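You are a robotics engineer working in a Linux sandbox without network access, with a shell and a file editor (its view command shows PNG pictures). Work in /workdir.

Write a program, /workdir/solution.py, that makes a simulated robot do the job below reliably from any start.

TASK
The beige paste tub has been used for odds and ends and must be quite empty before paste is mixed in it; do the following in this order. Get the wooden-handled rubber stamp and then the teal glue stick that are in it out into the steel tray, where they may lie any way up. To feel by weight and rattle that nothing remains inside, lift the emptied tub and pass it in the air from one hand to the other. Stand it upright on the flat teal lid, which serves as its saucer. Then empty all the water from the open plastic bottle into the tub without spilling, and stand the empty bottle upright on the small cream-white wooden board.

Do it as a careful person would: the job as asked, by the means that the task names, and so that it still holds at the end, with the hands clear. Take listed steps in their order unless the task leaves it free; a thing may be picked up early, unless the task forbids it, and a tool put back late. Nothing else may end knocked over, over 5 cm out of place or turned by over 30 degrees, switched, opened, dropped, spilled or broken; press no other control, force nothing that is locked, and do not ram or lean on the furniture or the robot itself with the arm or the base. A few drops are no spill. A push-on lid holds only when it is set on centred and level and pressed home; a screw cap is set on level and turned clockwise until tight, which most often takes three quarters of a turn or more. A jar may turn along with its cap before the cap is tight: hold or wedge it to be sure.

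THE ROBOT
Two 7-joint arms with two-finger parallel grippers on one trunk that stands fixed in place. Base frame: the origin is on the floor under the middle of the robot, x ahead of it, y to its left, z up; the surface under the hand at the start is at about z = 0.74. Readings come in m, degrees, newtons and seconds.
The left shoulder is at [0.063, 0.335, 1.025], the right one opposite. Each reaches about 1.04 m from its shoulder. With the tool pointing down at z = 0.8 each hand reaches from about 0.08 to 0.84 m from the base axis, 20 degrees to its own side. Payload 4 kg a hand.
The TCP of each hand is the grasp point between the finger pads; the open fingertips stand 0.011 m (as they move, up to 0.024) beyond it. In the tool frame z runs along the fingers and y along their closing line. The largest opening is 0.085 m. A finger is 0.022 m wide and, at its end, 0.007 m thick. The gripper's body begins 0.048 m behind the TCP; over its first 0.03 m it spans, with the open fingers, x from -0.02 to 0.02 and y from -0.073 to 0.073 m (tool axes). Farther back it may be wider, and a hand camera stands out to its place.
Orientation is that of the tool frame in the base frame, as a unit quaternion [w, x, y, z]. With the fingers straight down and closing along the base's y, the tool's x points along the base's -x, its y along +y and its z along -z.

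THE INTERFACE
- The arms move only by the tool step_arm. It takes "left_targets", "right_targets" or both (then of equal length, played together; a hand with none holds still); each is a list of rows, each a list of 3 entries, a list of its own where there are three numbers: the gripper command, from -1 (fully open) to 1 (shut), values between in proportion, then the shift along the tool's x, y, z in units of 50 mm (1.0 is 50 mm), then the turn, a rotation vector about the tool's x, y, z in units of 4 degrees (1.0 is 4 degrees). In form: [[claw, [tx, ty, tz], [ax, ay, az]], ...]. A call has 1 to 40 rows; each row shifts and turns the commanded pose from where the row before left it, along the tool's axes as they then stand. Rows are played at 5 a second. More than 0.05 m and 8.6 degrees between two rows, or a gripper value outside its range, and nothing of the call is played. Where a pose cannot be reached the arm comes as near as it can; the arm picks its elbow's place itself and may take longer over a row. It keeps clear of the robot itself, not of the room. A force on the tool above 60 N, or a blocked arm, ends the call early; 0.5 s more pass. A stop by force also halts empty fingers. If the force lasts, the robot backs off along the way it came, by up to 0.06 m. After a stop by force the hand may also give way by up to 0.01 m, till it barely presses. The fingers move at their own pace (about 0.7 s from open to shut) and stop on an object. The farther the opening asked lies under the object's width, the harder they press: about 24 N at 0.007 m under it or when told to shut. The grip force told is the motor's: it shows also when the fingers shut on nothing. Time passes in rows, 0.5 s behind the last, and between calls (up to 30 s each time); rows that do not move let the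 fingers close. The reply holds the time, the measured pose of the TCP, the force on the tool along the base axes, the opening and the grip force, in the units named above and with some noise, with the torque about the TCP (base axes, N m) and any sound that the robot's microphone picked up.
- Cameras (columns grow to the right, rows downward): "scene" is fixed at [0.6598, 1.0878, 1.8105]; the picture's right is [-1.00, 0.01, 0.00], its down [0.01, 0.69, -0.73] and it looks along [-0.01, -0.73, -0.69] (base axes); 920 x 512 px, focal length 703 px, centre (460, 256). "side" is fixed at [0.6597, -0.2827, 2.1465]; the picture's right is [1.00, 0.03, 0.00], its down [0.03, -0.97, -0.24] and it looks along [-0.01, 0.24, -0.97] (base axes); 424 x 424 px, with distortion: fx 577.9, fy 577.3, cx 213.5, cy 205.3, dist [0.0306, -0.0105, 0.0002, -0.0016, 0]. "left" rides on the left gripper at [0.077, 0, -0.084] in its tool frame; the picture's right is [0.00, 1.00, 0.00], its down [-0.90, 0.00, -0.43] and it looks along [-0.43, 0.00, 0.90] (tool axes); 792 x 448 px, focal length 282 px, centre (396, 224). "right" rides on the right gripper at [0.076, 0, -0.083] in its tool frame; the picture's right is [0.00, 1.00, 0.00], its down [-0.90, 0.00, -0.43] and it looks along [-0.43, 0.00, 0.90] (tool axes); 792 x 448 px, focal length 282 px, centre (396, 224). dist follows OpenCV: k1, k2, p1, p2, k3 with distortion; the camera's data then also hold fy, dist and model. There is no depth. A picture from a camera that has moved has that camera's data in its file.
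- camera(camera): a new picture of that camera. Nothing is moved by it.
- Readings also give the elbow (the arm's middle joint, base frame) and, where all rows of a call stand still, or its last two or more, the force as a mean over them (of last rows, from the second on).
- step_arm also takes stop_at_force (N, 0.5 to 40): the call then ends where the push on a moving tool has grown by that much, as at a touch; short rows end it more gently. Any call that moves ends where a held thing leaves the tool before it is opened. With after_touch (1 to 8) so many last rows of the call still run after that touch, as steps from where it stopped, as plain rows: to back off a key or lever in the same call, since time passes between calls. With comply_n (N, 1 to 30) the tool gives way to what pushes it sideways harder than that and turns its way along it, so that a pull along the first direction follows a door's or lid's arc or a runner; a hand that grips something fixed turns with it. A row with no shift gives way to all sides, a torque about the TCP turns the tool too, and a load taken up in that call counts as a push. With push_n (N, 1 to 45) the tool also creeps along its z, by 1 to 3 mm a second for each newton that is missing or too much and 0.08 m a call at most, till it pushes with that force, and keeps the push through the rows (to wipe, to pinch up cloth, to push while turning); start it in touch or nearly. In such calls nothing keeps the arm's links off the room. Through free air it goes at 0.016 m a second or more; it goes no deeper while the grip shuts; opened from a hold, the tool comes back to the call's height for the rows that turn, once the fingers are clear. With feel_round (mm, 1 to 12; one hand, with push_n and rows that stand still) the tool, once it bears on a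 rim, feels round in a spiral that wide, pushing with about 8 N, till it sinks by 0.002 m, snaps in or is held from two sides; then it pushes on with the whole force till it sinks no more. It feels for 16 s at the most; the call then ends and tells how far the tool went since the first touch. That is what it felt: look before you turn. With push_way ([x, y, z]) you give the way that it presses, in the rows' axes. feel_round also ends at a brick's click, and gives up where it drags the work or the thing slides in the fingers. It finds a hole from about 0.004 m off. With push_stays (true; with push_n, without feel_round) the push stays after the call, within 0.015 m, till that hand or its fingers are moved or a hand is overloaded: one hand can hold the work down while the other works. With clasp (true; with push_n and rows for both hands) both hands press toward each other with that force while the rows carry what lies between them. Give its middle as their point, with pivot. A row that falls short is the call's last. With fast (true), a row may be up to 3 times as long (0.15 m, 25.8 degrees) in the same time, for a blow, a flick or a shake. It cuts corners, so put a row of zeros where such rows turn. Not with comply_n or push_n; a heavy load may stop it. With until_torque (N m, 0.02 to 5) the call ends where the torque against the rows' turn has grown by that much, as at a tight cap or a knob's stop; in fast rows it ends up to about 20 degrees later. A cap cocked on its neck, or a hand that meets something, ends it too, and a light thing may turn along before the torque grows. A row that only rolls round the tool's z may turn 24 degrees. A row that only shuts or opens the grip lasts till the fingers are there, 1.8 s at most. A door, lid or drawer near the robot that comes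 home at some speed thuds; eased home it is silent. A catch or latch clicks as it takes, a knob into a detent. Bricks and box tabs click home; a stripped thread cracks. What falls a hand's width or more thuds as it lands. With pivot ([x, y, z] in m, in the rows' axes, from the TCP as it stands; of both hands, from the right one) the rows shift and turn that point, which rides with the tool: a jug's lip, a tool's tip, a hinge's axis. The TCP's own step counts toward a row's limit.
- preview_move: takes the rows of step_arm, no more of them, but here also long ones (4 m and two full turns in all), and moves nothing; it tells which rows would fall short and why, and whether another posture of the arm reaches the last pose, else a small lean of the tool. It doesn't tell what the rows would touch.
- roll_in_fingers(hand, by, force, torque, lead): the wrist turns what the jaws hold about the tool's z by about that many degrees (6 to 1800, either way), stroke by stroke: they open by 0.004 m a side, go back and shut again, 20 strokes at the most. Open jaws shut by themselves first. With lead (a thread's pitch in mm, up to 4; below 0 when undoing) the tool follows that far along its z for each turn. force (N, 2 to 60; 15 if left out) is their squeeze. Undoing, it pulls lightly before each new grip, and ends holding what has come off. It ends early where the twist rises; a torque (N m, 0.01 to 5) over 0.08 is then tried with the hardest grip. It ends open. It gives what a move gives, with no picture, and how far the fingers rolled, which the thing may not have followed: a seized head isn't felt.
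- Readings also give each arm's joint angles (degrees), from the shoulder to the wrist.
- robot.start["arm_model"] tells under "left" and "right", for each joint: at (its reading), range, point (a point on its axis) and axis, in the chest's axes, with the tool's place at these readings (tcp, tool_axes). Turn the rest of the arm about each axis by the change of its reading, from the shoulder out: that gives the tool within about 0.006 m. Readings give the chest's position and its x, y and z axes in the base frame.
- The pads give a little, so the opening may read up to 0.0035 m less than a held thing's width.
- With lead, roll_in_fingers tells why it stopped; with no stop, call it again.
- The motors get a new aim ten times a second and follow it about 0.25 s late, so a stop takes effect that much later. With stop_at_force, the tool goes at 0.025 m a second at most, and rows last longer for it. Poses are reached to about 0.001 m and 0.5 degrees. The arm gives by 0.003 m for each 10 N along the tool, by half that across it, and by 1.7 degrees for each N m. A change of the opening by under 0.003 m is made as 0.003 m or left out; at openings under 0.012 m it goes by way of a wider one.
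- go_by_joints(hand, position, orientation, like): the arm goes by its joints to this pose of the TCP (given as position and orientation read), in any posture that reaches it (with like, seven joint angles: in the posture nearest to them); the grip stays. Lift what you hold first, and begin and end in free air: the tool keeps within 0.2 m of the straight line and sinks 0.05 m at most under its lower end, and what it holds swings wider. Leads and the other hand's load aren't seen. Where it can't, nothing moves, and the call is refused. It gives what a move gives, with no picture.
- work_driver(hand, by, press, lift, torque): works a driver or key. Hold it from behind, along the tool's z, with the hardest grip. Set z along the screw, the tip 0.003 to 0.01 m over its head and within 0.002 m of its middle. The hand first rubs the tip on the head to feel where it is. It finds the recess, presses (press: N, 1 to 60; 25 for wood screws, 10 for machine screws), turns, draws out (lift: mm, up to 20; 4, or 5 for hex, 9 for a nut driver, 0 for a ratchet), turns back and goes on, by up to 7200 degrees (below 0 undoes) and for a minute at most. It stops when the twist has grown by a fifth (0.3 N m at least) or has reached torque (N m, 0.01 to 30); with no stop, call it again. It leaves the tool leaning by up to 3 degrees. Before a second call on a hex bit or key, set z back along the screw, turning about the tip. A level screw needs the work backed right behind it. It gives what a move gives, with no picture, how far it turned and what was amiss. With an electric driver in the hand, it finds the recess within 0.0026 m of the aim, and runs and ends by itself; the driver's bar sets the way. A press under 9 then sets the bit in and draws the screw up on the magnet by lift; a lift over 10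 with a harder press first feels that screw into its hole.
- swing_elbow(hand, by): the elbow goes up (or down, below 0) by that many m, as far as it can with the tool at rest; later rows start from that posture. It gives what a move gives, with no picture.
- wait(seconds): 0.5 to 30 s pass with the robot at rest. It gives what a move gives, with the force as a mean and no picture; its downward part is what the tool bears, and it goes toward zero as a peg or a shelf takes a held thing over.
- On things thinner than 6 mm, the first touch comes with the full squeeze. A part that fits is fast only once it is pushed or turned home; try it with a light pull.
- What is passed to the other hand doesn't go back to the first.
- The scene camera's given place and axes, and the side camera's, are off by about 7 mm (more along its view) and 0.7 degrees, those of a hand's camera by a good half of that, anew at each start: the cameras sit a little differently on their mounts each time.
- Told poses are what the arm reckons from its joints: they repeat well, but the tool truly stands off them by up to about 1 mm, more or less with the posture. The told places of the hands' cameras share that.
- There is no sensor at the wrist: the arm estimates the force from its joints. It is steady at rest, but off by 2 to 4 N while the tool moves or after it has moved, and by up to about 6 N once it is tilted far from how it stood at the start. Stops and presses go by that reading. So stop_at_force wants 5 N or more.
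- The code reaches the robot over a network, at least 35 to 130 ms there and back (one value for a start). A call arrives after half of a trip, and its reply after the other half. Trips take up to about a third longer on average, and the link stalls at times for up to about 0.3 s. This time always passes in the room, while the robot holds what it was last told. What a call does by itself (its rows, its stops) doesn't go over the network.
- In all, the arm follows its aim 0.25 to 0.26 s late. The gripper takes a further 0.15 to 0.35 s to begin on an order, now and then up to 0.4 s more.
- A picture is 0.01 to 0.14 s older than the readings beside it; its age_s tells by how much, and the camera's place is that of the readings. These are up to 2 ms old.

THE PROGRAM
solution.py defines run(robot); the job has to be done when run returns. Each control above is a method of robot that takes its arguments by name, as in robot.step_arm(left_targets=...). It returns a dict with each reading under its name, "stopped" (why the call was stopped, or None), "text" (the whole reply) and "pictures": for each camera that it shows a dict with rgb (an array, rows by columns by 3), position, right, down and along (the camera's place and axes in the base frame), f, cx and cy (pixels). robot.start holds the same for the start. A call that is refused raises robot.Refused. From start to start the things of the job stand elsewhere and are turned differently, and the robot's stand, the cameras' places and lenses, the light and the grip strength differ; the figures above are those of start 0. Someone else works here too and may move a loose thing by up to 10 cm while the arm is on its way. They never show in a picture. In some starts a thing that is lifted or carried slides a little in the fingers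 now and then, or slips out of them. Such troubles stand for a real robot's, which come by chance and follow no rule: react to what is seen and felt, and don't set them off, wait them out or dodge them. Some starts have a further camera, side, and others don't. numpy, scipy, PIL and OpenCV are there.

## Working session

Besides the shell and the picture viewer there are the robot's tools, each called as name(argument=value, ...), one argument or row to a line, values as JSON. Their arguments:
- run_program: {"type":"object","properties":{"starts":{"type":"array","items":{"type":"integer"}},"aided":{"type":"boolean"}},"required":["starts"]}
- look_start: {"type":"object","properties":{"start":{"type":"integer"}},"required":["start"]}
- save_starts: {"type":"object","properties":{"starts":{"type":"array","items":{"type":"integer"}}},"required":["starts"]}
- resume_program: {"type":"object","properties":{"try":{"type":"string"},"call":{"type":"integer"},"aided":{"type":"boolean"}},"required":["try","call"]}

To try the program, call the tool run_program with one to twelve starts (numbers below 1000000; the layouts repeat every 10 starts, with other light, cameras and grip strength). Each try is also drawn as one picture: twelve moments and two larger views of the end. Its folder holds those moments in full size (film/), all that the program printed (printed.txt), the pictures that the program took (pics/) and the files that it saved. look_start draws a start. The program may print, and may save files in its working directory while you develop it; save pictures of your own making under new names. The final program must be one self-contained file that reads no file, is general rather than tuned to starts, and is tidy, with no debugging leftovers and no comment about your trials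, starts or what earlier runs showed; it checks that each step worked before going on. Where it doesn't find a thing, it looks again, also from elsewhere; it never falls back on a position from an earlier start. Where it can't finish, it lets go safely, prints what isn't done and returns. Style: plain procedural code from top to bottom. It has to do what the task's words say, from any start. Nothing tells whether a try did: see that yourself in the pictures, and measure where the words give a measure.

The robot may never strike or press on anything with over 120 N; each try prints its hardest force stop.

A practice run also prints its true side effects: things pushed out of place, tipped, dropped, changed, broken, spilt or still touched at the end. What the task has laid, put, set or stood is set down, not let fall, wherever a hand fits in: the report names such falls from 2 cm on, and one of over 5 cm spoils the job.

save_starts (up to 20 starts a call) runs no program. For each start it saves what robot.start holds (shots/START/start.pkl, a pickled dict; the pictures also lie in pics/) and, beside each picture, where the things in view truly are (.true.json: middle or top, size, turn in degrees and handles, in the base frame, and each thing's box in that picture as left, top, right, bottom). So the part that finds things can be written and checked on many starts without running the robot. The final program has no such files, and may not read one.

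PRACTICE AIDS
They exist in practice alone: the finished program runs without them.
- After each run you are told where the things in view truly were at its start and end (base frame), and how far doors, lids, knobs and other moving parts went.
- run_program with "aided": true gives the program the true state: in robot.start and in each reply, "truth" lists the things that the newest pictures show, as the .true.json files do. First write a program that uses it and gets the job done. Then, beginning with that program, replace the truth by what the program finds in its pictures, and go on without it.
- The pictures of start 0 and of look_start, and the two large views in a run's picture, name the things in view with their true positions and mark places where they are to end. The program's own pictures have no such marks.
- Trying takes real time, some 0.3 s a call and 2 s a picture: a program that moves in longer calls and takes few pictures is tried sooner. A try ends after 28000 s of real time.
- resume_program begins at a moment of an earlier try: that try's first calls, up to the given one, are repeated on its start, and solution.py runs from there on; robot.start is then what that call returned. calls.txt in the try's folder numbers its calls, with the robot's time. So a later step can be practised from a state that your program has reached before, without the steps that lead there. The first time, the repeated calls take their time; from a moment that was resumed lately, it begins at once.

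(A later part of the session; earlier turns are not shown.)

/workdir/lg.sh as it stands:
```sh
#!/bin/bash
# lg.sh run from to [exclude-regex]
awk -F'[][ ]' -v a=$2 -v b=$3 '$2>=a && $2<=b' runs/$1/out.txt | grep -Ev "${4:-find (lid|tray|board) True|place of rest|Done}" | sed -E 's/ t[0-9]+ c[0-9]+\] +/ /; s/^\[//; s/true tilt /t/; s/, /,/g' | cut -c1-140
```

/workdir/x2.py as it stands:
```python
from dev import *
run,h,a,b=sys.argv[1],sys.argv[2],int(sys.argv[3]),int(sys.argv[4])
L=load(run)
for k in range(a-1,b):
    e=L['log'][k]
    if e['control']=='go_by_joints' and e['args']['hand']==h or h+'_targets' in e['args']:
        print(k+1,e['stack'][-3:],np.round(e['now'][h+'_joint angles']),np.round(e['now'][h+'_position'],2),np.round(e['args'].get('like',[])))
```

```bash
cd /workdir; cat src/c_plan.py; cat src/d_see.py src/d_zcal.py
```

```text
# ---------------------------------------------------------------- planning

SAFE_HEIGHT = 1.07
WRIST = 0.31

# How far a row goes, in m and degrees, while a thing is carried.
PACES = {"bottle": (0.018, 4), "tub": (0.02, 6), "stamp": (0.02, 6), "glue": (0.02, 6)}

# Each thing as balls in its own frame, whose origin is the middle of its foot.
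SHAPES = {
    "bottle": np.vstack([rod([0, 0, 0.026], [0, 0, 0.135], 0.033), rod([0, 0, 0.162], [0, 0, 0.163], 0.026),
                         rod([0, 0, 0.183], [0, 0, 0.2], 0.017)]),
    "glue": rod([0, 0, 0.01], [0, 0, GLUE_LENGTH - 0.01], 0.0135),
    "stamp": np.vstack([rod([0, 0, 0.03], [0, 0, KNOB_HEIGHT], KNOB_RADIUS),
                        rod([-0.018, 0, 0.012], [0.018, 0, 0.012], 0.019)]),
    "tub": np.array([[*(radius * heading(a) + height * UP), 0.014] for a in range(0, 360, 30) for radius, height
                     in ((0.013, 0.012), (0.034, 0.012), (0.038, 0.038), (0.041, 0.064))])}


def arm_balls(hand):
    links = link_balls(forward(hand, joints_of(hand)[None])[1])[0]
    return np.vstack([placed_balls(pose_of(hand), hand_balls(opening_of(hand))), links])


def thing_balls(skip):
    return np.vstack([placed_balls(pose, SHAPES[name]) for name, pose in state["things"].items()
                      if name in SHAPES and name not in skip] + [[0, 0, 0, 0.1]])


def surroundings(hand, opening=None, skip=(), load=None, other=None, pinch=False):
    """What a moving hand has to keep clear of. A load is a thing's name and its pose in the tool frame."""
    load = load or state["held"].get(hand)
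    skip = [*skip, load and load[0]]
    return {"hand": hand_balls(opening_of(hand) if opening is None else opening),
            "load": placed_balls(load[1], SHAPES[load[0]]) if load else np.zeros((0, 4)),
            "other": arm_balls(OTHER[hand]) if other is None else other,
            "solid": thing_balls(skip + ["tub"]), "pinch": pinch,
            "tub": None if "tub" in skip else state["things"].get("tub")}


def room_for(poses, links, around):
    """How much room a stack of tool poses has: 1 is ample, 0 is none."""
    own = placed_balls(poses, np.vstack([around["hand"], around["load"]]))
    balls = np.concatenate([own, links], 1)
    is_finger = np.arange(balls.shape[1]) < FINGER_BALLS
    is_load = np.zeros(balls.shape[1], bool)
    is_load[len(around["hand"]):own.shape[1]] = True
    gap = gaps(balls, around["solid"])
    if around["tub"] is not None:
        to_tub = tub_gaps(balls, around["tub"])
        if around["pinch"]:
            to_tub[:, :PAD_BALLS] = 1
        gap = np.minimum(gap, to_tub)
    room = (gap + 0.003 * is_load) / np.where(is_finger | is_load, 0.006, 0.025)
    back = np.linalg.norm(balls[..., :3] - poses[:, None, :3, 3], axis=-1)
    clutter = np.where(is_finger, 0, np.where(is_load, -0.015, np.clip(0.3 * back, 0.02, 0.12)))
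    height = balls[..., 2] - balls[..., 3] - TABLE - clutter
    room = np.minimum(room, height / np.where(is_finger | is_load, 0.003, 0.02))
    room = np.minimum(room, gaps(balls, around["other"]) / np.where(back < 0.2, 0.02, 0.04))
    room[:, :own.shape[1]] = np.minimum(room[:, :own.shape[1]], trunk_gaps(own) / 0.04)
    return np.minimum(room.min(1), 1)


def room_for_hand(poses, around):
    return room_for(poses, np.zeros((len(poses), 0, 4)), around)


def ease(hand, joints, around):
    """Like room_for, for whole postures: also counts joint limits and a low elbow."""
    low, high = state["arm"][hand]["range"].T
    pose, points, _ = forward(hand, joints)
    limits = (np.minimum(joints - low, high - joints) - 2) / [20, 20, 20, 16, 22, 16, 22]
    elbow = (points[:, 3, 2] - 0.95) / 0.15
    return np.minimum.reduce([room_for(pose, link_balls(points), around), limits.min(1), elbow])


def follow(hand, joints, routes, around):
    """The least ease along each route from each posture, and the postures at the end."""
    joints, margin = np.array(joints, float), np.ones(len(joints))
    last = forward(hand, joints)[0]
    for goal in np.swapaxes(routes, 0, 1):
        alive = np.flatnonzero(margin > 0)
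        for poses in between(last[alive], goal[alive], 0.03, 8) if len(alive) else []:
            live = margin[alive] > 0
            if not live.any():
                break
            now = alive[live]
            joints[now], miss = inverse(hand, poses[live], joints[now], 6)
            margin[now] = np.where(miss > 0.003, -1, np.minimum(margin[now], ease(hand, joints[now], around)))
        last = goal
    return margin, joints


def gate(hand, poses, height=SAFE_HEIGHT):
    """Poses high over the things and in easy reach, from which these can be come at."""
    poses = raised(poses, height)
    wrist = backed(poses, WRIST)[..., :3, 3] - state["arm"][hand]["points"][1]
    out = np.linalg.norm(wrist[..., :2], axis=-1)
    wanted = np.clip(out, np.sqrt(np.maximum(0.36 ** 2 - wrist[..., 2] ** 2, 0.04)),
                     np.sqrt(np.maximum(0.68 ** 2 - wrist[..., 2] ** 2, 0.04)))
    return shifted(poses, unit(wrist * [1, 1, 0]) * (wanted - out)[..., None])


def strain(hand, poses, point):
    """How far beyond easy reach a point lies for a tool that slopes as in each of these poses."""
    way, slope = point - state["arm"][hand]["points"][1], np.arcsin(np.clip(-poses[:, 2, 2], -1, 1))
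    return np.maximum(np.hypot(np.hypot(*way[:2]) - WRIST * np.cos(slope), way[2] + WRIST * np.sin(slope)) - 0.67, 0)


def lever(hand, joints):
    """How far out from the shoulder the weight of the arm and its load hangs."""
    pose, points, _ = forward(hand, joints[None])
    return np.linalg.norm((np.vstack([points[0, [3, 5]], pose[0, :3, 3]]) - points[0, 1])[:, :2], axis=1).mean()


def ways_to(hand, routes, around, by_joints=True):
    """All ways into these routes, as (score, route's index, lead-in, end posture), best first."""
    routes = np.asarray(routes)
    index = np.flatnonzero(room_for_hand(routes[:, -1], around) > 0)
    if not len(index):
        return []
    routes, now = routes[index], joints_of(hand)
    here = gate(hand, pose_of(hand))
    there = gate(hand, routes[:, 0])
    lifted = np.tile(raised(pose_of(hand), min(here[2, 3], pose_of(hand)[2, 3] + 0.06)), (len(routes), 1, 1))
    ways = []
    for cost, lead in ((0, []), (0.06, [lifted, np.tile(here, (len(routes), 1, 1)), there])):
        whole = np.concatenate([np.stack(lead, 1), routes], 1) if lead else routes
        margin, ends = follow(hand, np.tile(now, (len(routes), 1)), whole, around)
        ways += [(margin[k] - cost - 0.0003 * np.abs(ends[k] - now).max(), index[k],
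                  {"glide": whole[k, :len(lead) + 1]}, ends[k]) for k in np.flatnonzero(margin > 0)]
    if by_joints:
        cost = 0.6 if load_of(hand) else 0.2
        seeds, of = seed_postures(hand, there)
        margin, ends = follow(hand, seeds, routes[of], around)
        ways += [(margin[k] - cost - 0.0003 * np.abs(ends[k] - now).max(), index[of[k]],
                  {"joints": seeds[k], "glide": routes[of[k], :1]}, ends[k]) for k in np.flatnonzero(margin > 0)]
    return sorted(ways, key=lambda way: -way[0])


def best_ways(ways, liking):
    return sorted([(score + liking[k], k, lead, end) for score, k, lead, end in ways], key=lambda way: -way[0])


def change_posture(hand, joints):
    """Rise, then go by joints to a high posture, if that way is short and clear. Says whether it did."""
    pose, around = pose_of(hand), surroundings(hand)
    for height in (SAFE_HEIGHT, 1.2):
        ends = np.array([joints_of(hand), joints])
        high = gate(hand, forward(hand, ends)[0], height)
        ends = inverse(hand, high, ends, 30)[0]
        poses, points, _ = forward(hand, np.linspace(*ends, 40))
        astray = apart(poses[:, None], np.linspace(*high, 40)).min(1).max()
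        sunk = high[:, 2, 3].min() - poses[:, 2, 3].min()
        if astray > 0.18 or sunk > 0.04 or room_for(poses, link_balls(points), around).min() < 0.5:
            continue
        glide(hand, raised(pose, min(height, pose[2, 3] + 0.06)))
        go(hand, high[0])
        x, y, z, w = Rotation.from_matrix(high[1, :3, :3]).as_quat()
        stopped = call("go_by_joints", hand=hand, position=high[1, :3, 3].tolist(),
                       orientation=[w, x, y, z], like=ends[1].tolist())["stopped"]
        if stopped:
            raise Trouble(f"the {hand} hand was stopped: {stopped}")
        go(hand, forward(hand, joints[None])[0])
        return True
    return False


def enter(hand, ways, what):
    """Take the best way that works, up to the first pose of its route. Returns the route's index."""
    for _, index, lead, _ in ways:
        if "joints" not in lead or change_posture(hand, lead["joints"]):
            go(hand, lead["glide"], *PACES.get(load_of(hand), (0.035, 8)))
            return index
    raise NoWay(f"the {hand} hand finds no way to {what}")


def approach(hand, routes, liking, around, what):
    by_joints = load_of(hand) != "bottle" or state["poured"]
    return enter(hand, best_ways(ways_to(hand, routes, around, by_joints), liking), what)


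def withdraw(hand):
    """Back an empty hand away from whatever is near it."""
    pose, around = pose_of(hand), surroundings(hand)
    routes = [[shifted(pose, 0.01 * UP * first), shifted(backed(pose, back), 0.01 * UP * then)]
              for back, first, then in ((0.08, 0, 0), (0.08, 2, 2), (0, 0, 8))]
    room = [room_for_hand(through(pose, route, 0.005, 5), around).mean() for route in routes]
    glide(hand, routes[np.argmax(room)], 0.015)


def park(hand):
    """Bring an empty hand out of the way, high on its own side."""
    side = 1 if hand == "left" else -1
    routes = [[tool([0.5, 0.47 * side, 1.1], yaw * side, pitch)] for yaw in (-90, -60, -30) for pitch in (60, 40)]
    if apart(pose_of(hand), routes[0][0]) > 0.01:
        approach(hand, routes, np.zeros(len(routes)), surroundings(hand), "its place of rest")


def park_empty_hands():
    """Park the empty hands, the second one first if it is in the way of the first."""
    empty = [hand for hand in HANDS if not load_of(hand)]
    try:
        for hand in empty:
            park(hand)
    except NoWay:
        for hand in empty[::-1]:
            park(hand)


# ---------------------------------------------------------------- pictures

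CAMERAS = HANDS + ("scene",)
PALM = rod([0.012, -0.055, -0.061], [0.012, 0.055, -0.061], 0.01)
SPHERE = unit([v for v in itertools.product((-1, 0, 1), repeat=3) if any(v)])


def view_of(camera, picture):
    """A picture with its camera's pose, and what the robot hides of it."""
    rgb = np.ascontiguousarray(picture["rgb"])
    lens = np.array([[picture["f"], 0, picture["cx"] - 0.5], [0, picture["f"], picture["cy"] - 0.5], [0, 0, 1.0]])
    if "dist" in picture:
        rgb = cv2.undistort(rgb, lens, np.array(picture["dist"], float))
    told = frame(np.column_stack([picture[k] for k in ("right", "down", "along")]), picture["position"])
    view = {"camera": camera, "rgb": rgb, "lens": lens, "told": told, "pose": told @ state["mount"][camera]}
    balls = np.vstack([arm_balls(hand)[:FINGER_BALLS if hand == camera else None] for hand in HANDS]
                      + [placed_balls(pose_of(hand), PALM) for hand in HANDS])
    view["robot"] = depth_of(view, balls + [0, 0, 0, 0.002]) - 0.015
    view["free"] = (view["robot"] > 8).astype(np.float32)
    return view


def depth_of(view, balls):
    """For each pixel, how far off the nearest of these balls is."""
    distances = np.linalg.norm(balls[:, :3] - view["pose"][:3, 3], axis=1)
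    outlines = pixels(view, balls[:, None, :3] + balls[:, None, 3:] * SPHERE)
    depth = np.full(view["rgb"].shape[:2], 9, np.float32)
    for k in np.argsort(-distances):
        if np.abs(outlines[k]).max() < 5000:
            cv2.fillConvexPoly(depth, cv2.convexHull(np.round(outlines[k]).astype(np.int32)), distances[k])
    return depth


def look(camera):
    return view_of(camera, call("camera", camera=camera)["pictures"][camera])


def look_all():
    return [look(camera) for camera in CAMERAS]


def pixels(view, points):
    """Where points appear in a view; far outside it for those behind the camera."""
    seen = local(view["pose"], points) @ view["lens"].T
    return np.where(seen[..., 2:] > 0.004, seen[..., :2] / np.maximum(seen[..., 2:], 0.004), -9999)


def rays(view, spots):
    return unit(np.concatenate([spots, np.ones_like(spots[..., :1])], -1)
                @ np.linalg.inv(view["lens"]).T @ view["pose"][:3, :3].T)


def on_level(view, spots, height):
    """The points at this height that these pixels show."""
    eye, ray = view["pose"][:3, 3], rays(view, spots)
    return eye + ray * ((height - eye[2]) / np.minimum(ray[..., 2], -1e-3))[..., None]


def sample(image, spots):
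    """The image's values at these places, zero outside of it."""
    spots = np.asarray(spots, np.float32)
    flat = spots.reshape(-1, 2)
    flat = np.vstack([flat, np.zeros((256 - len(flat) % 256, 2), np.float32)]).reshape(-1, 256, 2)
    values = cv2.remap(image, flat, None, cv2.INTER_LINEAR)
    return values.reshape((-1,) + image.shape[2:])[:spots.size // 2].reshape(spots.shape[:-1] + image.shape[2:])


def grid(middle, half, step, height):
    """Level points around a place; the first index goes with x."""
    x, y = (middle[k] + np.arange(-half[k], half[k] + step / 2, step) for k in (0, 1))
    return np.stack(np.broadcast_arrays(x[:, None], y[None], height), -1)


def table_pattern(view, points):
    """The table as seen from straight above, evened out in contrast, and where that is valid."""
    spots = pixels(view, points)
    grey = sample(np.log(view["rgb"].astype(np.float32).mean(2) + 20), spots)
    ray = points - view["pose"][:3, 3]
    sharp = (ray ** 2).sum(-1) / np.abs(ray[..., 2]) < 0.005 * view["lens"][0, 0]
    valid = cv2.erode(((sample(view["free"], spots) > 0.99) & sharp).astype(np.uint8), np.ones((25, 25)))
    detail = cv2.GaussianBlur(grey, (0, 0), 1.0) - cv2.GaussianBlur(grey, (0, 0), 5)
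    detail /= np.sqrt(cv2.GaussianBlur(detail ** 2, (0, 0), 5)) + 0.004
    return np.clip(128 + 45 * detail, 0, 255).astype(np.uint8), valid


def table_matches(views):
    """For pairs of views, the pixels that show the same spots of the table."""
    points = grid((0.65, 0), (0.45, 0.66), 0.002, TABLE)
    patterns = [table_pattern(view, points) for view in views]
    matches = []
    for a, b in itertools.combinations(range(len(views)), 2):
        (first, valid_a), (second, valid_b) = patterns[a], patterns[b]
        here = cv2.goodFeaturesToTrack(first, 300, 0.1, 12, mask=valid_a & valid_b, blockSize=11)
        if here is None:
            continue
        there, found, error = cv2.calcOpticalFlowPyrLK(first, second, here, None, winSize=(21, 21), maxLevel=2)
        good = (found[:, 0] > 0) & (error[:, 0] < 20) & (np.linalg.norm(there - here, axis=2)[:, 0] < 20)
        if good.any():
            matches.append([(views[k], pixels(views[k], sample(points, spots[good, 0])))
                            for k, spots in ((a, here), (b, there))])
    return matches


def calibrate(views):
    """Find how the cameras truly sit on their mounts, from what several views show of the table."""
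    spread = np.array([[0.004] * 3 + [0.007] * 3] * 2 + [[0.008] * 3 + [0.012] * 3])

    def mount(values):
        for camera, row in zip(CAMERAS, values.reshape(3, 6) * spread):
            state["mount"][camera] = frame(Rotation.from_rotvec(row[3:]).as_matrix(), row[:3])
        for view in views:
            view["pose"] = view["told"] @ state["mount"][view["camera"]]

    def misfit(values, matches, noise):
        mount(values)
        off = np.vstack([on_level(*a, TABLE) - on_level(*b, TABLE) for a, b in matches] + [np.zeros(3)])[:, :2] / noise
        length = np.maximum(np.linalg.norm(off, axis=1, keepdims=True), 1e-9)
        return np.concatenate([values, (off / length * np.sqrt(np.log1p(length ** 2))).ravel()])

    values = np.zeros(18)
    for noises in ((0.006, 0.002), (0.001, 0.0006)):
        matches = table_matches(views)
        for noise in noises:
            values = least_squares(misfit, values, args=(matches, noise), max_nfev=30).x
        mount(values)
```

```bash
cd /workdir; cat src/g_job.py
```

```text
# ---------------------------------------------------------------- taking and setting down

def close_in(names, routes_to, arrive):
    """Arrive near the last of these things and look again, anew if it has been moved. Returns the route's index."""
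    for _ in range(4):
        before = middle_of(names[-1], where(names[-1]))
        index = arrive(routes_to())
        spot(*names)
        if np.linalg.norm(middle_of(names[-1], where(names[-1])) - before) < 0.015:
            return index
    raise Trouble(f"the {names[-1]} does not stay where it is seen")


def take(hand, name, route):
    """Follow a route to a thing, shut the fingers on it and check what they feel."""
    opening = state["asked"][hand]
    go(hand, route, 0.012, stop_at_force=15)
    set_opening(hand, 0)
    if not WIDTHS[name][0] < opening_of(hand) < WIDTHS[name][1]:
        set_opening(hand, opening)
        raise Trouble(f"the {hand} hand has missed the {name}")
    if not holder_of(name):
        state["came from"][name] = where(name)[:3, 3]
    state["held"][hand] = name, np.linalg.inv(route[-1]) @ where(name)


def lift(hand, height):
    """Lift a load, gently at first; from far out, also toward the shoulder, which can then bear more."""
    start = pose_of(hand)
    inward = (state["arm"][hand]["points"][1] - start[:3, 3]) * [1, 1, 0]
    way = height * UP + unit(inward) * np.clip(np.linalg.norm(inward) - 0.87, 0, 0.6 * height)
    go(hand, shifted(start, way * 0.01 / height), 0.003)
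    go(hand, shifted(start, way), 0.012)


def release(hand):
    del state["held"][hand]
    set_opening(hand, min(FULL_OPENING, opening_of(hand) + 0.025))


def resting(hand, foot, spin=0):
    """The tool pose at which a hand's load rests on this spot: upright, unless it is small and lies."""
    name, grip = state["held"][hand]
    thing = state["things"][name]
    lying = name in HEADS and tilt_of(thing) > 45
    rotation = turn(UP, spin) @ swing(thing[:3, 2], thing[:3, 2] * [1, 1, 0] if lying else UP) @ thing[:3, :3]
    return frame(rotation, foot + lying * (0.015 * UP - 0.04 * rotation[:, 2])) @ np.linalg.inv(grip)


def routes_down(hand, feet):
    """Routes that end with the load just over one of these spots, turned this way and that."""
    goals = np.array([resting(hand, foot, spin) for foot in feet for spin in SPINS])
    return np.stack([shifted(goals, 0.08 * UP), shifted(goals, 0.015 * UP)], 1)


def set_down(hand, base, spots, liking):
    """Set a hand's load on the best of some spots, given in the frame of the thing that is to bear it."""
    name, other = load_of(hand), OTHER[hand]
    for _ in range(4):
        park(other)
        feet = place(where(base), spots)
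        routes = routes_down(hand, feet)
        lengthwise = np.abs((routes[:, -1] @ state["held"][hand][1])[:, :3, 2] @ where(base)[:3, 0])
        best = approach(hand, routes, np.repeat(liking, len(SPINS)) - 3 * lengthwise,
                        surroundings(hand), f"the {base}") // len(SPINS)
        if name in SLIDES:
            points = feet[best] + SHAPES[name][:, :3] + 0.015 * UP
            watch(other, points, pose_of(hand)[:3, 1], [name], resting(hand, feet[best]))
        views = spot(base)
        foot = place(where(base), spots[best])
        if np.linalg.norm(foot - feet[best]) < 0.02:
            break
    else:
        raise Trouble(f"the {base} does not stay where it is seen")
    if name in SLIDES:
        confirm_hold(hand, views)
        go(hand, shifted(resting(hand, foot), 0.02 * UP), 0.012, 3)
        confirm_hold(hand, spot(base))
        foot = place(where(base), spots[best])
    go(hand, shifted(resting(hand, foot), (0.014 if name in SLIDES else 0.025) * UP), 0.012, 3)
    touch_down(hand, resting(hand, foot))
    if name in SLIDES:
        confirm_hold(hand, look_all())
        if tilt_of(where(name)) > 7 or np.linalg.norm(where(name)[:3, 3] - foot) > 0.012:
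            lift(hand, 0.03)
            raise Trouble(f"the {name} does not stand true on the {base}")
    release(hand)
    withdraw(hand)


def let_go(hand):
    """Set a load back where it was taken from, or else straight down."""
    foot = state["came from"][load_of(hand)]
    try:
        approach(hand, routes_down(hand, [foot]), np.zeros(len(SPINS)), surroundings(hand), "put its load back")
    except NoWay:
        foot = state["things"][load_of(hand)][:3, 3]
    foot = np.array([*foot[:2], level_at(foot)])
    go(hand, shifted(resting(hand, foot), 0.025 * UP), 0.012, 3)
    touch_down(hand, resting(hand, foot))
    release(hand)
    withdraw(hand)


# ---------------------------------------------------------------- emptying the tub

SPINS = range(-180, 180, 15)
FAVOURED = ("right", "left")

# For the small things: how far behind the head the TCP stays, and the opening to come with.
GRIPS = {"stamp": (0.006, 0.046), "glue": (0.016, 0.04)}


def steady_tub(hand):
    """Rest a hand's open fingers on the rim, at both sides, so that the tub stays down."""
    def routes_to():
        rim = place(where("tub"), TUB_HEIGHT * UP)
        forks = [shifted(backed(tool(rim, yaw, 20), 0.011), 0.0105 * UP - 0.018 * heading(yaw)) for yaw in yaws]
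        return [[shifted(fork, 0.07 * UP), shifted(fork, 0.012 * UP)] for fork in forks]

    turns = np.array([0, -10, 10, -20, 20] * 2)
    line = middle_of("stamp", where("stamp")) - middle_of("glue", where("glue"))
    yaws = bearing(line) + turns + np.repeat([90, -90], 5)
    set_opening(hand, FULL_OPENING)
    best = close_in(["tub"], routes_to, lambda routes: approach(
        hand, routes, -0.02 * np.abs(turns), surroundings(hand), "the tub's rim"))
    route = routes_to()[best]
    go(hand, route, 0.015)
    expected = shifted(route[-1], -0.012 * UP)
    touch_down(hand, expected)
    if apart(pose_of(hand), expected) > 0.008:
        raise Trouble(f"the {hand} hand has missed the tub's rim")


def pick_small(hand, name):
    """Take the stamp or the glue stick by its head, however it lies, and lift it."""
    back, opening = GRIPS[name]
    x, y, z = local(where("tub"), middle_of(name, where(name)))
    offsets = [(0, 0, 0)]
    if lies_in(name, "tub") and np.hypot(x, y) > 0.025 and z < TUB_HEIGHT:
        offsets, opening = itertools.product((0, -0.006, 0.006), [0], (0, -0.005, -0.009)), opening - 0.006
    turns = np.array([tool(0, yaw, pitch, roll) @ frame(np.eye(3), offset) for offset in offsets
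                      for yaw in range(-180, 180, 10) for pitch in (90, 80, 70, 60) for roll in (0, 180)])
    span = rod([0, -opening / 2, 0.01], [0, opening / 2, 0.01], 0.003)

    def routes_to():
        head = middle_of(name, where(name))
        grips = raised(backed(shifted(turns, head), back if tilt_of(where(name)) < 45 else 0), level_at(head) + 0.028)
        return np.stack([shifted(grips, 0.12 * UP), grips], 1)

    def arrive(routes):
        askew = np.abs(turns[:, :3, 1] @ where(name)[:3, 2])
        on_wall = tub_gaps(placed_balls(routes[:, -1], span), where("tub")).min(1) < 0
        liking = -0.3 * turns[:, 2, 2] - 3 * askew - 30 * apart(turns, np.eye(4))
        liking -= 10 * strain(hand, turns, place(where("tray"), 0.18 * UP))
        usable = np.flatnonzero(~on_wall)
        return usable[approach(hand, routes[usable], liking[usable], surroundings(hand, skip=[name]), f"the {name}")]

    set_opening(hand, opening)
    best = close_in(["tub", name] if lies_in(name, "tub") else [name], routes_to, arrive)
    take(hand, name, routes_to()[best])
    lift(hand, 0.12)


def put_in_tray(name, choice):
    hand = holder_of(name) or FAVOURED[choice]
    if not load_of(hand):
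        where(name)
        if lies_in(name, "tray"):
            return
        if all(lies_in(small, "tub") for small in HEADS):
            park(hand)
            steady_tub(OTHER[hand])
            pick_small(hand, name)
            withdraw(OTHER[hand])
        else:
            park(OTHER[hand])
            pick_small(hand, name)
    spots, liking = state["tray spots"]
    for small in HEADS:
        if lies_in(small, "tray"):
            gap = np.linalg.norm((place(where("tray"), spots) - middle_of(small, where(small)))[:, :2], axis=1)
            liking = liking - 40 * np.maximum(0.065 - gap, 0)
    best = np.argsort(-liking)[:8]
    set_down(hand, "tray", spots[best], liking[best])
    spot("tray", name)
    if not lies_in(name, "tray"):
        raise Trouble(f"the {name} has not stayed in the tray")


# ---------------------------------------------------------------- passing the tub

# Places midway between the shoulders, as x and z, at which the tub may be offered.
PASSING = ((0.55, 0.87), (0.45, 0.87), (0.52, 0.98))


def pinches(leans):
    """Tool poses, in the tub's frame, that pinch its wall from above, leaning along the rim."""
    poses = []
    for angle, lean, side in itertools.product(SPINS, np.radians(leans), (1, -1)):
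        out = heading(angle)
        wall, along = unit(out * (TUB_RIM - TUB_FOOT) + UP * TUB_HEIGHT), np.cross(UP, out)
        y, z = side * np.cross(along, wall), -wall * np.cos(lean) - along * np.sin(lean)
        poses.append(frame(np.column_stack([np.cross(y, z), y, z]), out * TUB_RIM + UP * TUB_HEIGHT))
    return backed(np.array(poses), fingertip(0) - 0.022)


def pick_tub(hand):
    def routes_to():
        grips = where("tub") @ pinches([-30, 30])
        return np.stack([shifted(grips, 0.1 * UP), backed(grips, 0.04), grips], 1)

    park(OTHER[hand])
    set_opening(hand, 0.03)
    best = close_in(["tub"], routes_to, lambda routes: approach(
        hand, routes, np.zeros(len(routes)), surroundings(hand, pinch=True), "the tub"))
    take(hand, "tub", routes_to()[best])
    lift(hand, 0.06)


def pass_tub(choice):
    if state["taker"]:
        return
    giver = holder_of("tub") or FAVOURED[choice]
    taker = OTHER[giver]
    if not load_of(giver):
        pick_tub(giver)
    park(taker)
    offers = np.array([resting(giver, np.array([x, 0, z]), spin) for x, z in PASSING for spin in SPINS])
    liking = offers[:, 1, 2] * (1 if giver == "right" else -1) - 0.2 * np.repeat(range(len(PASSING)), len(SPINS))
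    approach(giver, offers[:, None], liking, surroundings(giver), "the other hand")
    confirm_hold(giver, look_all())
    set_opening(taker, 0.03)
    grips = pinches([-40, -30, -20, 20, 30, 40])
    routes = np.stack([backed(where("tub") @ grips, 0.08), where("tub") @ grips], 1)
    best = approach(taker, routes, np.zeros(len(routes)), surroundings(taker, pinch=True), "the tub")
    confirm_hold(giver, look_all())
    grip = where("tub") @ grips[best]
    take(taker, "tub", [backed(grip, 0.05), grip])
    release(giver)
    state["taker"] = taker
    withdraw(giver)


def stand_tub():
    if not tub_on_lid():
        if not holder_of("tub"):
            pick_tub(state["taker"])
        set_down(state["taker"], "lid", np.array([[0, 0, LID_HEIGHT]]), [0])
        spot("lid", "tub")
    if not tub_on_lid():
        raise Trouble("the tub does not stand in the middle of the lid")


def tub_on_lid():
    return stands("tub") and apart(where("tub"), shifted(where("lid"), LID_HEIGHT * UP)) < 0.011


# ---------------------------------------------------------------- pouring

BOTTLE_GRIP = 0.115
POURS = list(itertools.product(range(-180, 180, 15), (10, 20), (1, -1)))
BOARD_SPOTS = np.array([[x, 0, BOARD_HEIGHT] for x in (0, -0.03, 0.03, -0.055, 0.055, -0.08, 0.08)])
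BOARD_LIKING = -400 * BOARD_SPOTS[:, 0] ** 2


def lip_height(tilt, lead):
    """How high over the rim the bottle's lip must be for its body to clear the tub and the table."""
    sin, cos = np.sin(np.radians(tilt)), np.cos(np.radians(tilt))
    down = np.linspace(0, BOTTLE_HEIGHT, 72)
    out = np.interp(down, [0, 0.023, 0.073], [MOUTH_RADIUS, 0.017, BOTTLE_RADIUS]) - MOUTH_RADIUS
    back, drop = down * sin - out * cos + lead, down * cos + out * sin
    return max(0.016, drop[back < TUB_RIM + 0.012].max() + 0.012, drop.max() - 0.05)


def pour_route(grip, pour, tilts):
    """Tool poses that hold the bottle at these tilts, its lip low over the middle of the tub.

    A pour is the heading and the slope of the axis that the bottle rolls about, and the sense of the roll."""
    yaw, slope, sense = pour
    upright = swing(grip[:3, 2], UP)
    upright = turn(UP, yaw - bearing(upright[:, 2])) @ upright
    axis, steep = tool(0, yaw, slope)[:3, 2], np.sin(np.radians(slope)) ** 2
    poses = []
    for tilt in tilts:
        roll = np.degrees(np.arccos((np.cos(np.radians(tilt)) - steep) / (1 - steep)))
        rotation = turn(axis, sense * roll) @ upright
        along, lead = rotation @ grip[:3, 2], np.interp(tilt, [95, 125], [0.014, 0.004])
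        lip = place(where("tub"), TUB_HEIGHT * UP) - lead * unit(along * [1, 1, 0]) + lip_height(tilt, lead) * UP
        mouth = lip - MOUTH_RADIUS * unit(along * along[2] - UP)
        poses.append(frame(rotation, mouth - rotation @ place(grip, BOTTLE_HEIGHT * UP)))
    return np.array(poses)


def pour_routes(grip):
    return np.array([pour_route(grip, pour, [15, 35, 55, 70, 85, 100, 115, 135]) for pour in POURS])


def bottle_routes():
    """Routes to the bottle's body, from over its top. If it lies, the tool may slope otherwise, or be turned over."""
    lying = tilt_of(where("bottle")) > 45
    styles = list(itertools.product((10, 20, 30), (0, 180))) if lying else [(20, 0)]
    grips = np.array([tool(BOTTLE_GRIP * UP, yaw, pitch, roll) for pitch, roll in styles for yaw in SPINS])
    level = unit(grips[:, :3, 2] * [1, 1, 0])
    offsets = ((0.1, 0 if lying else 0.135), (0.09, 0 if lying else 0.03), (0.05, 0), (0, 0))
    return where("bottle") @ np.stack([shifted(grips, up * UP - back * level) for back, up in offsets], 1)


def bottle_ways(hand, routes):
    """Ways to the bottle, scored also by how well the hand can go on to pour and to the board."""
    over_board = np.array([[frame(turn(UP, yaw), foot + height * UP) for height in (0.08, 0.015)]
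                           for foot in place(where("board"), BOARD_SPOTS) for yaw in SPINS])
    ways = []
    for score, index, lead, end in ways_to(hand, routes, surroundings(hand, FULL_OPENING, ["bottle"]))[:12]:
        grip = np.linalg.inv(routes[index, -1]) @ where("bottle")
        around = surroundings(hand, 2 * BOTTLE_RADIUS, load=("bottle", grip))
        onward = [(over_board @ np.linalg.inv(grip), np.repeat(BOARD_LIKING, len(SPINS)))]
        if not state["poured"]:
            onward.append((pour_routes(grip), np.zeros(len(POURS))))
            score -= 1500 * max(lever(hand, end) - 0.64, 0) ** 2
        lifted = shifted(routes[index, -1], 0.1 * UP)
        for later, liking in onward:
            whole = np.concatenate([np.tile(lifted, (len(later), 1, 1, 1)), later], 1)
            margin = follow(hand, np.tile(end, (len(whole), 1)), whole, around)[0]
            score += np.where(margin > 0, margin + liking, -3).max()
        ways.append((score, index, lead, end))
    return sorted(ways, key=lambda way: -way[0])


def pick_bottle(choice):
    """Lift the bottle, by first choice with the hand that can best do the rest. Returns the hand."""
    def arrive(routes):
        best, before = enter(hand, bottle_ways(hand, routes), "the bottle"), where("bottle")
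        spot("bottle")
        if apart(where("bottle"), before) < 0.015:
            go(hand, bottle_routes()[best, 1], 0.02)
        return best

    park_empty_hands()
    promise = [max([-9] + [way[0] for way in bottle_ways(hand, bottle_routes())]) for hand in HANDS]
    hand = HANDS[np.argsort(promise)[1 - choice * (min(promise) > 0)]]
    set_opening(hand, FULL_OPENING)
    best = close_in(["bottle"], bottle_routes, arrive)
    take(hand, "bottle", bottle_routes()[best, 1:])
    lift(hand, 0.08 if tilt_of(where("bottle")) < 45 else 0.15)
    return hand


def pour_out(choice):
    def arrive(routes):
        park(OTHER[hand])
        best = approach(hand, routes, np.zeros(len(routes)), surroundings(hand), "the tub")
        points = place(where("tub"), TUB_HEIGHT * UP + TUB_RIM * SPHERE)
        watch(OTHER[hand], points, pose_of(hand)[:3, 2], ["tub"], routes[best])
        return best

    if state["poured"]:
        return
    hand = holder_of("bottle")
    if hand and (by_the_neck(hand) or not tub_on_lid()):
        let_go(hand)
        park(hand)
        spot("bottle")
    if not state["wet"]:
        stand_tub()
    hand = holder_of("bottle") or pick_bottle(choice)
    pour = POURS[close_in(["lid", "tub"], lambda: pour_routes(state["held"][hand][1]), arrive)]
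    if not tub_on_lid():
        raise Trouble("the tub does not stand on the lid")
    confirm_hold(hand, look_all())
    state["wet"] = True
    try:
        for tilts in (range(15, 51, 5), range(50, 76), range(75, 101), range(100, 136, 2)):
            go(hand, pour_route(state["held"][hand][1], pour, tilts), 0.012, 5.5)
            check_hold(hand, look_all())
        go(hand, pour_route(state["held"][hand][1], pour, [135]), 0.012, 5.5)
        call("wait", seconds=5)
        state["poured"] = tilt_of(where("bottle")) > 125
    finally:
        if load_of(hand):
            tilts = np.linspace(min(tilt_of(where("bottle")), 130), 15, 24)
            go(hand, pour_route(state["held"][hand][1], pour, tilts), 0.03, 6)
    if not state["poured"]:
        raise Trouble("the bottle has not been tipped far enough")


def stand_bottle(choice):
    hand = holder_of("bottle")
    if hand or not bottle_on_board():
        set_down(hand or pick_bottle(choice), "board", BOARD_SPOTS, BOARD_LIKING)
        spot("board", "bottle")
    if not bottle_on_board():
        raise Trouble("the bottle does not stand on the board")


def bottle_on_board():
    offset = np.abs(local(where("board"), where("bottle")[:3, 3]))
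    return stands("bottle") and (offset[:2] < np.array(BOARD_SIZE) / 2 - BOTTLE_RADIUS).all()


# ---------------------------------------------------------------- the job

def regroup(afresh):
    """After a mishap: clear the empty hands, see how a load sits or put it down, and find the things again."""
    for hand in HANDS:
        if not load_of(hand) and pose_of(hand)[2, 3] < SAFE_HEIGHT:
            set_opening(hand, max(state["asked"][hand], 0.025))
            withdraw(hand)
    for hand in list(state["held"]):
        if load_of(hand) in SLIDES:
            go(hand, raised(pose_of(hand), TABLE + (0.25 if by_the_neck(hand) else 0.16)), 0.012)
            watch(OTHER[hand], pose_of(hand)[:3, 3] - 0.08 * UP + 0.04 * SPHERE, pose_of(hand)[:3, 1], [load_of(hand)])
            check_hold(hand, look_all())
    park_empty_hands()
    for hand in list(state["held"]) if afresh else []:
        let_go(hand)
        park(hand)
    look_for([name for name in THINGS if not holder_of(name)], look_all())


def insist(step):
    """Try a step till it works, with the other choice of hand where one finds no way. Says whether it did."""
    choice, stuck = 0, False
    for attempt in range(8):
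        try:
            if attempt:
                regroup(stuck)
            step(choice)
            return True
        except Trouble as trouble:
            print(f"Trying again, as {trouble}.")
            stuck = isinstance(trouble, NoWay)
            choice = 1 - choice if stuck else choice
    return False


def amiss():
    """Look the finished work over, and list what no longer holds."""
    look_for(THINGS, look_all())
    ends = {"keep the stamp in the tray": lies_in("stamp", "tray"),
            "keep the glue stick in the tray": lies_in("glue", "tray"),
            "keep the tub on its lid": tub_on_lid(),
            "keep the bottle on the board": bottle_on_board()}
    return [what for what, holds in ends.items() if not holds]


def run(robot):
    state.clear()
    state.update({"robot": robot, "now": robot.start, "things": {}, "held": {}, "lost": set(), "came from": {},
                  "taker": None, "wet": False, "poured": False,
                  "table colour": {}, "mount": {camera: np.eye(4) for camera in CAMERAS}})
    load_arm_models(robot.start)
    steps = [("find the things", lambda choice: survey()),
             ("get the stamp into the tray", lambda choice: put_in_tray("stamp", choice)),
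             ("get the glue stick into the tray", lambda choice: put_in_tray("glue", choice)),
             ("pass the tub from hand to hand", pass_tub),
             ("stand the tub on its lid", lambda choice: stand_tub()),
             ("pour the water into the tub", pour_out),
             ("stand the bottle on the board", stand_bottle)]
    while steps and insist(steps[0][1]):
        print("Done:", steps.pop(0)[0])
    for hand in list(state["held"]):
        try:
            let_go(hand)
        except Trouble as trouble:
            print(f"In putting its load down, {trouble}.")
    undone = [what for what, _ in steps]
    try:
        park_empty_hands()
        undone = undone or amiss()
    except Trouble as trouble:
        print(f"In clearing the hands and looking the work over, {trouble}.")
    if undone:
        print("Not done:", "; ".join(undone))
```

```bash
cd /workdir; python3 x2.py 024_start67 right 80 132; ./lg.sh 024_start67 98 130 "Done" | head -50
```

```text
81 ['lift', 'go', 'glide'] [ 51.  51.  46.  96. -81.  37. -95.] [ 0.64 -0.04  0.83] []
83 ['lift', 'go', 'glide'] [  53.   47.   50.   94.  -72.   41. -103.] [ 0.64 -0.04  0.88] []
85 ['enter', 'go', 'glide'] [ 44.  35.  39.  93. -57.  69. -57.] [ 0.5  -0.02  0.95] []
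96 ['pass_tub', 'release', 'set_opening'] [ 44.  35.  39.  93. -57.  69. -57.] [ 0.5  -0.02  0.95] []
97 ['pass_tub', 'withdraw', 'glide'] [ 41.  29.  41.  88. -51.  77. -61.] [ 0.5  -0.06  1.02] []
98 ['enter', 'go', 'glide'] [-17.  10.  22.  94. -34.  69.  80.] [ 0.5  -0.47  1.1 ] []
101 ['enter', 'go', 'glide'] [106.  95. 134.  69. -62. 118. -62.] [0.29 0.1  0.96] []
123 ['enter', 'go', 'glide'] [108.  94. 133.  74. -60. 114. -57.] [0.29 0.09 0.96] []
124 ['insist', 'regroup', 'set_opening'] [108.  95. 133.  74. -59. 114. -57.] [0.29 0.09 0.96] []
125 ['regroup', 'withdraw', 'glide'] [109.  89. 132.  65. -57. 117. -62.] [0.26 0.12 1.  ] []
126 ['enter', 'go', 'glide'] [109.  89. 132.  65. -57. 117. -62.] [0.26 0.12 1.  ] []
127 ['insist', 'regroup', 'set_opening'] [109.  89. 132.  65. -57. 117. -62.] [0.26 0.12 1.  ] []
128 ['regroup', 'withdraw', 'glide'] [109.  89. 132.  65. -57. 117. -62.] [0.26 0.12 1.  ] []
129 ['enter', 'go', 'glide'] [109.  89. 132.  65. -57. 117. -62.] [0.26 0.12 1.  ] []
130 ['insist', 'regroup', 'set_opening'] [109.  89. 132.  65. -57. 117. -62.] [0.26 0.12 1.  ] []
131 ['regroup', 'withdraw', 'glide'] [109.  89. 132.  65. -57. 117. -62.] [0.26 0.12 1.  ] []
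132 ['enter', 'go', 'glide'] [109.  89. 132.  65. -57. 117. -62.] [0.26 0.12 1.  ] []
98 enter right its place of rest n42 k4 s0.96 1 [0.5,-0.47,1.1] y30 p60 dq22
100 enter left the lid n127 k10 s0.99 1 [0.46,-0.01,0.91] y-93 p49 dq8
101 enter right a view n412 k38 s2.04 1 [0.29,0.1,0.96] y-45 p45 dq250
104 find lid True [0.403,-0.011,0.74] 0d ERR [1,0,0] t0 q0.79
104 hold tub [0.406,-0.016,0.836] 1d ERR [1,-1,1] t1 q0.27->0.65 by 5mm 1d
109 find lid True [0.403,-0.011,0.74] 0d ERR [1,0,0] t0 q0.74
109 hold tub [0.402,-0.011,0.773] 0d ERR [1,0,2] t0 q0.70->0.70 by 0mm 0d
113 touch left 1.5mm calls 2
116 hold tub [0.403,-0.011,0.754] 0d ERR [1,0,1] t0 q0.71->0.71 by 0mm 0d
121 find lid True [0.403,-0.011,0.74] 0d ERR [1,0,0] t0 q0.74
121 find tub True [0.404,-0.012,0.753] 0d ERR [2,0,-1] t0 q0.70
122 enter left its place of rest n42 k3 s0.99 1 [0.5,0.47,1.1] y-61 p40 dq1
123 enter FAILED right its place of rest 36
123 Trying again,as the right hand was stopped: it fell short.
126 enter FAILED right its place of rest 34
126 Trying again,as the right hand was stopped: it fell short.
129 enter FAILED right its place of rest 34
129 Trying again,as the right hand was stopped: it fell short.
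```

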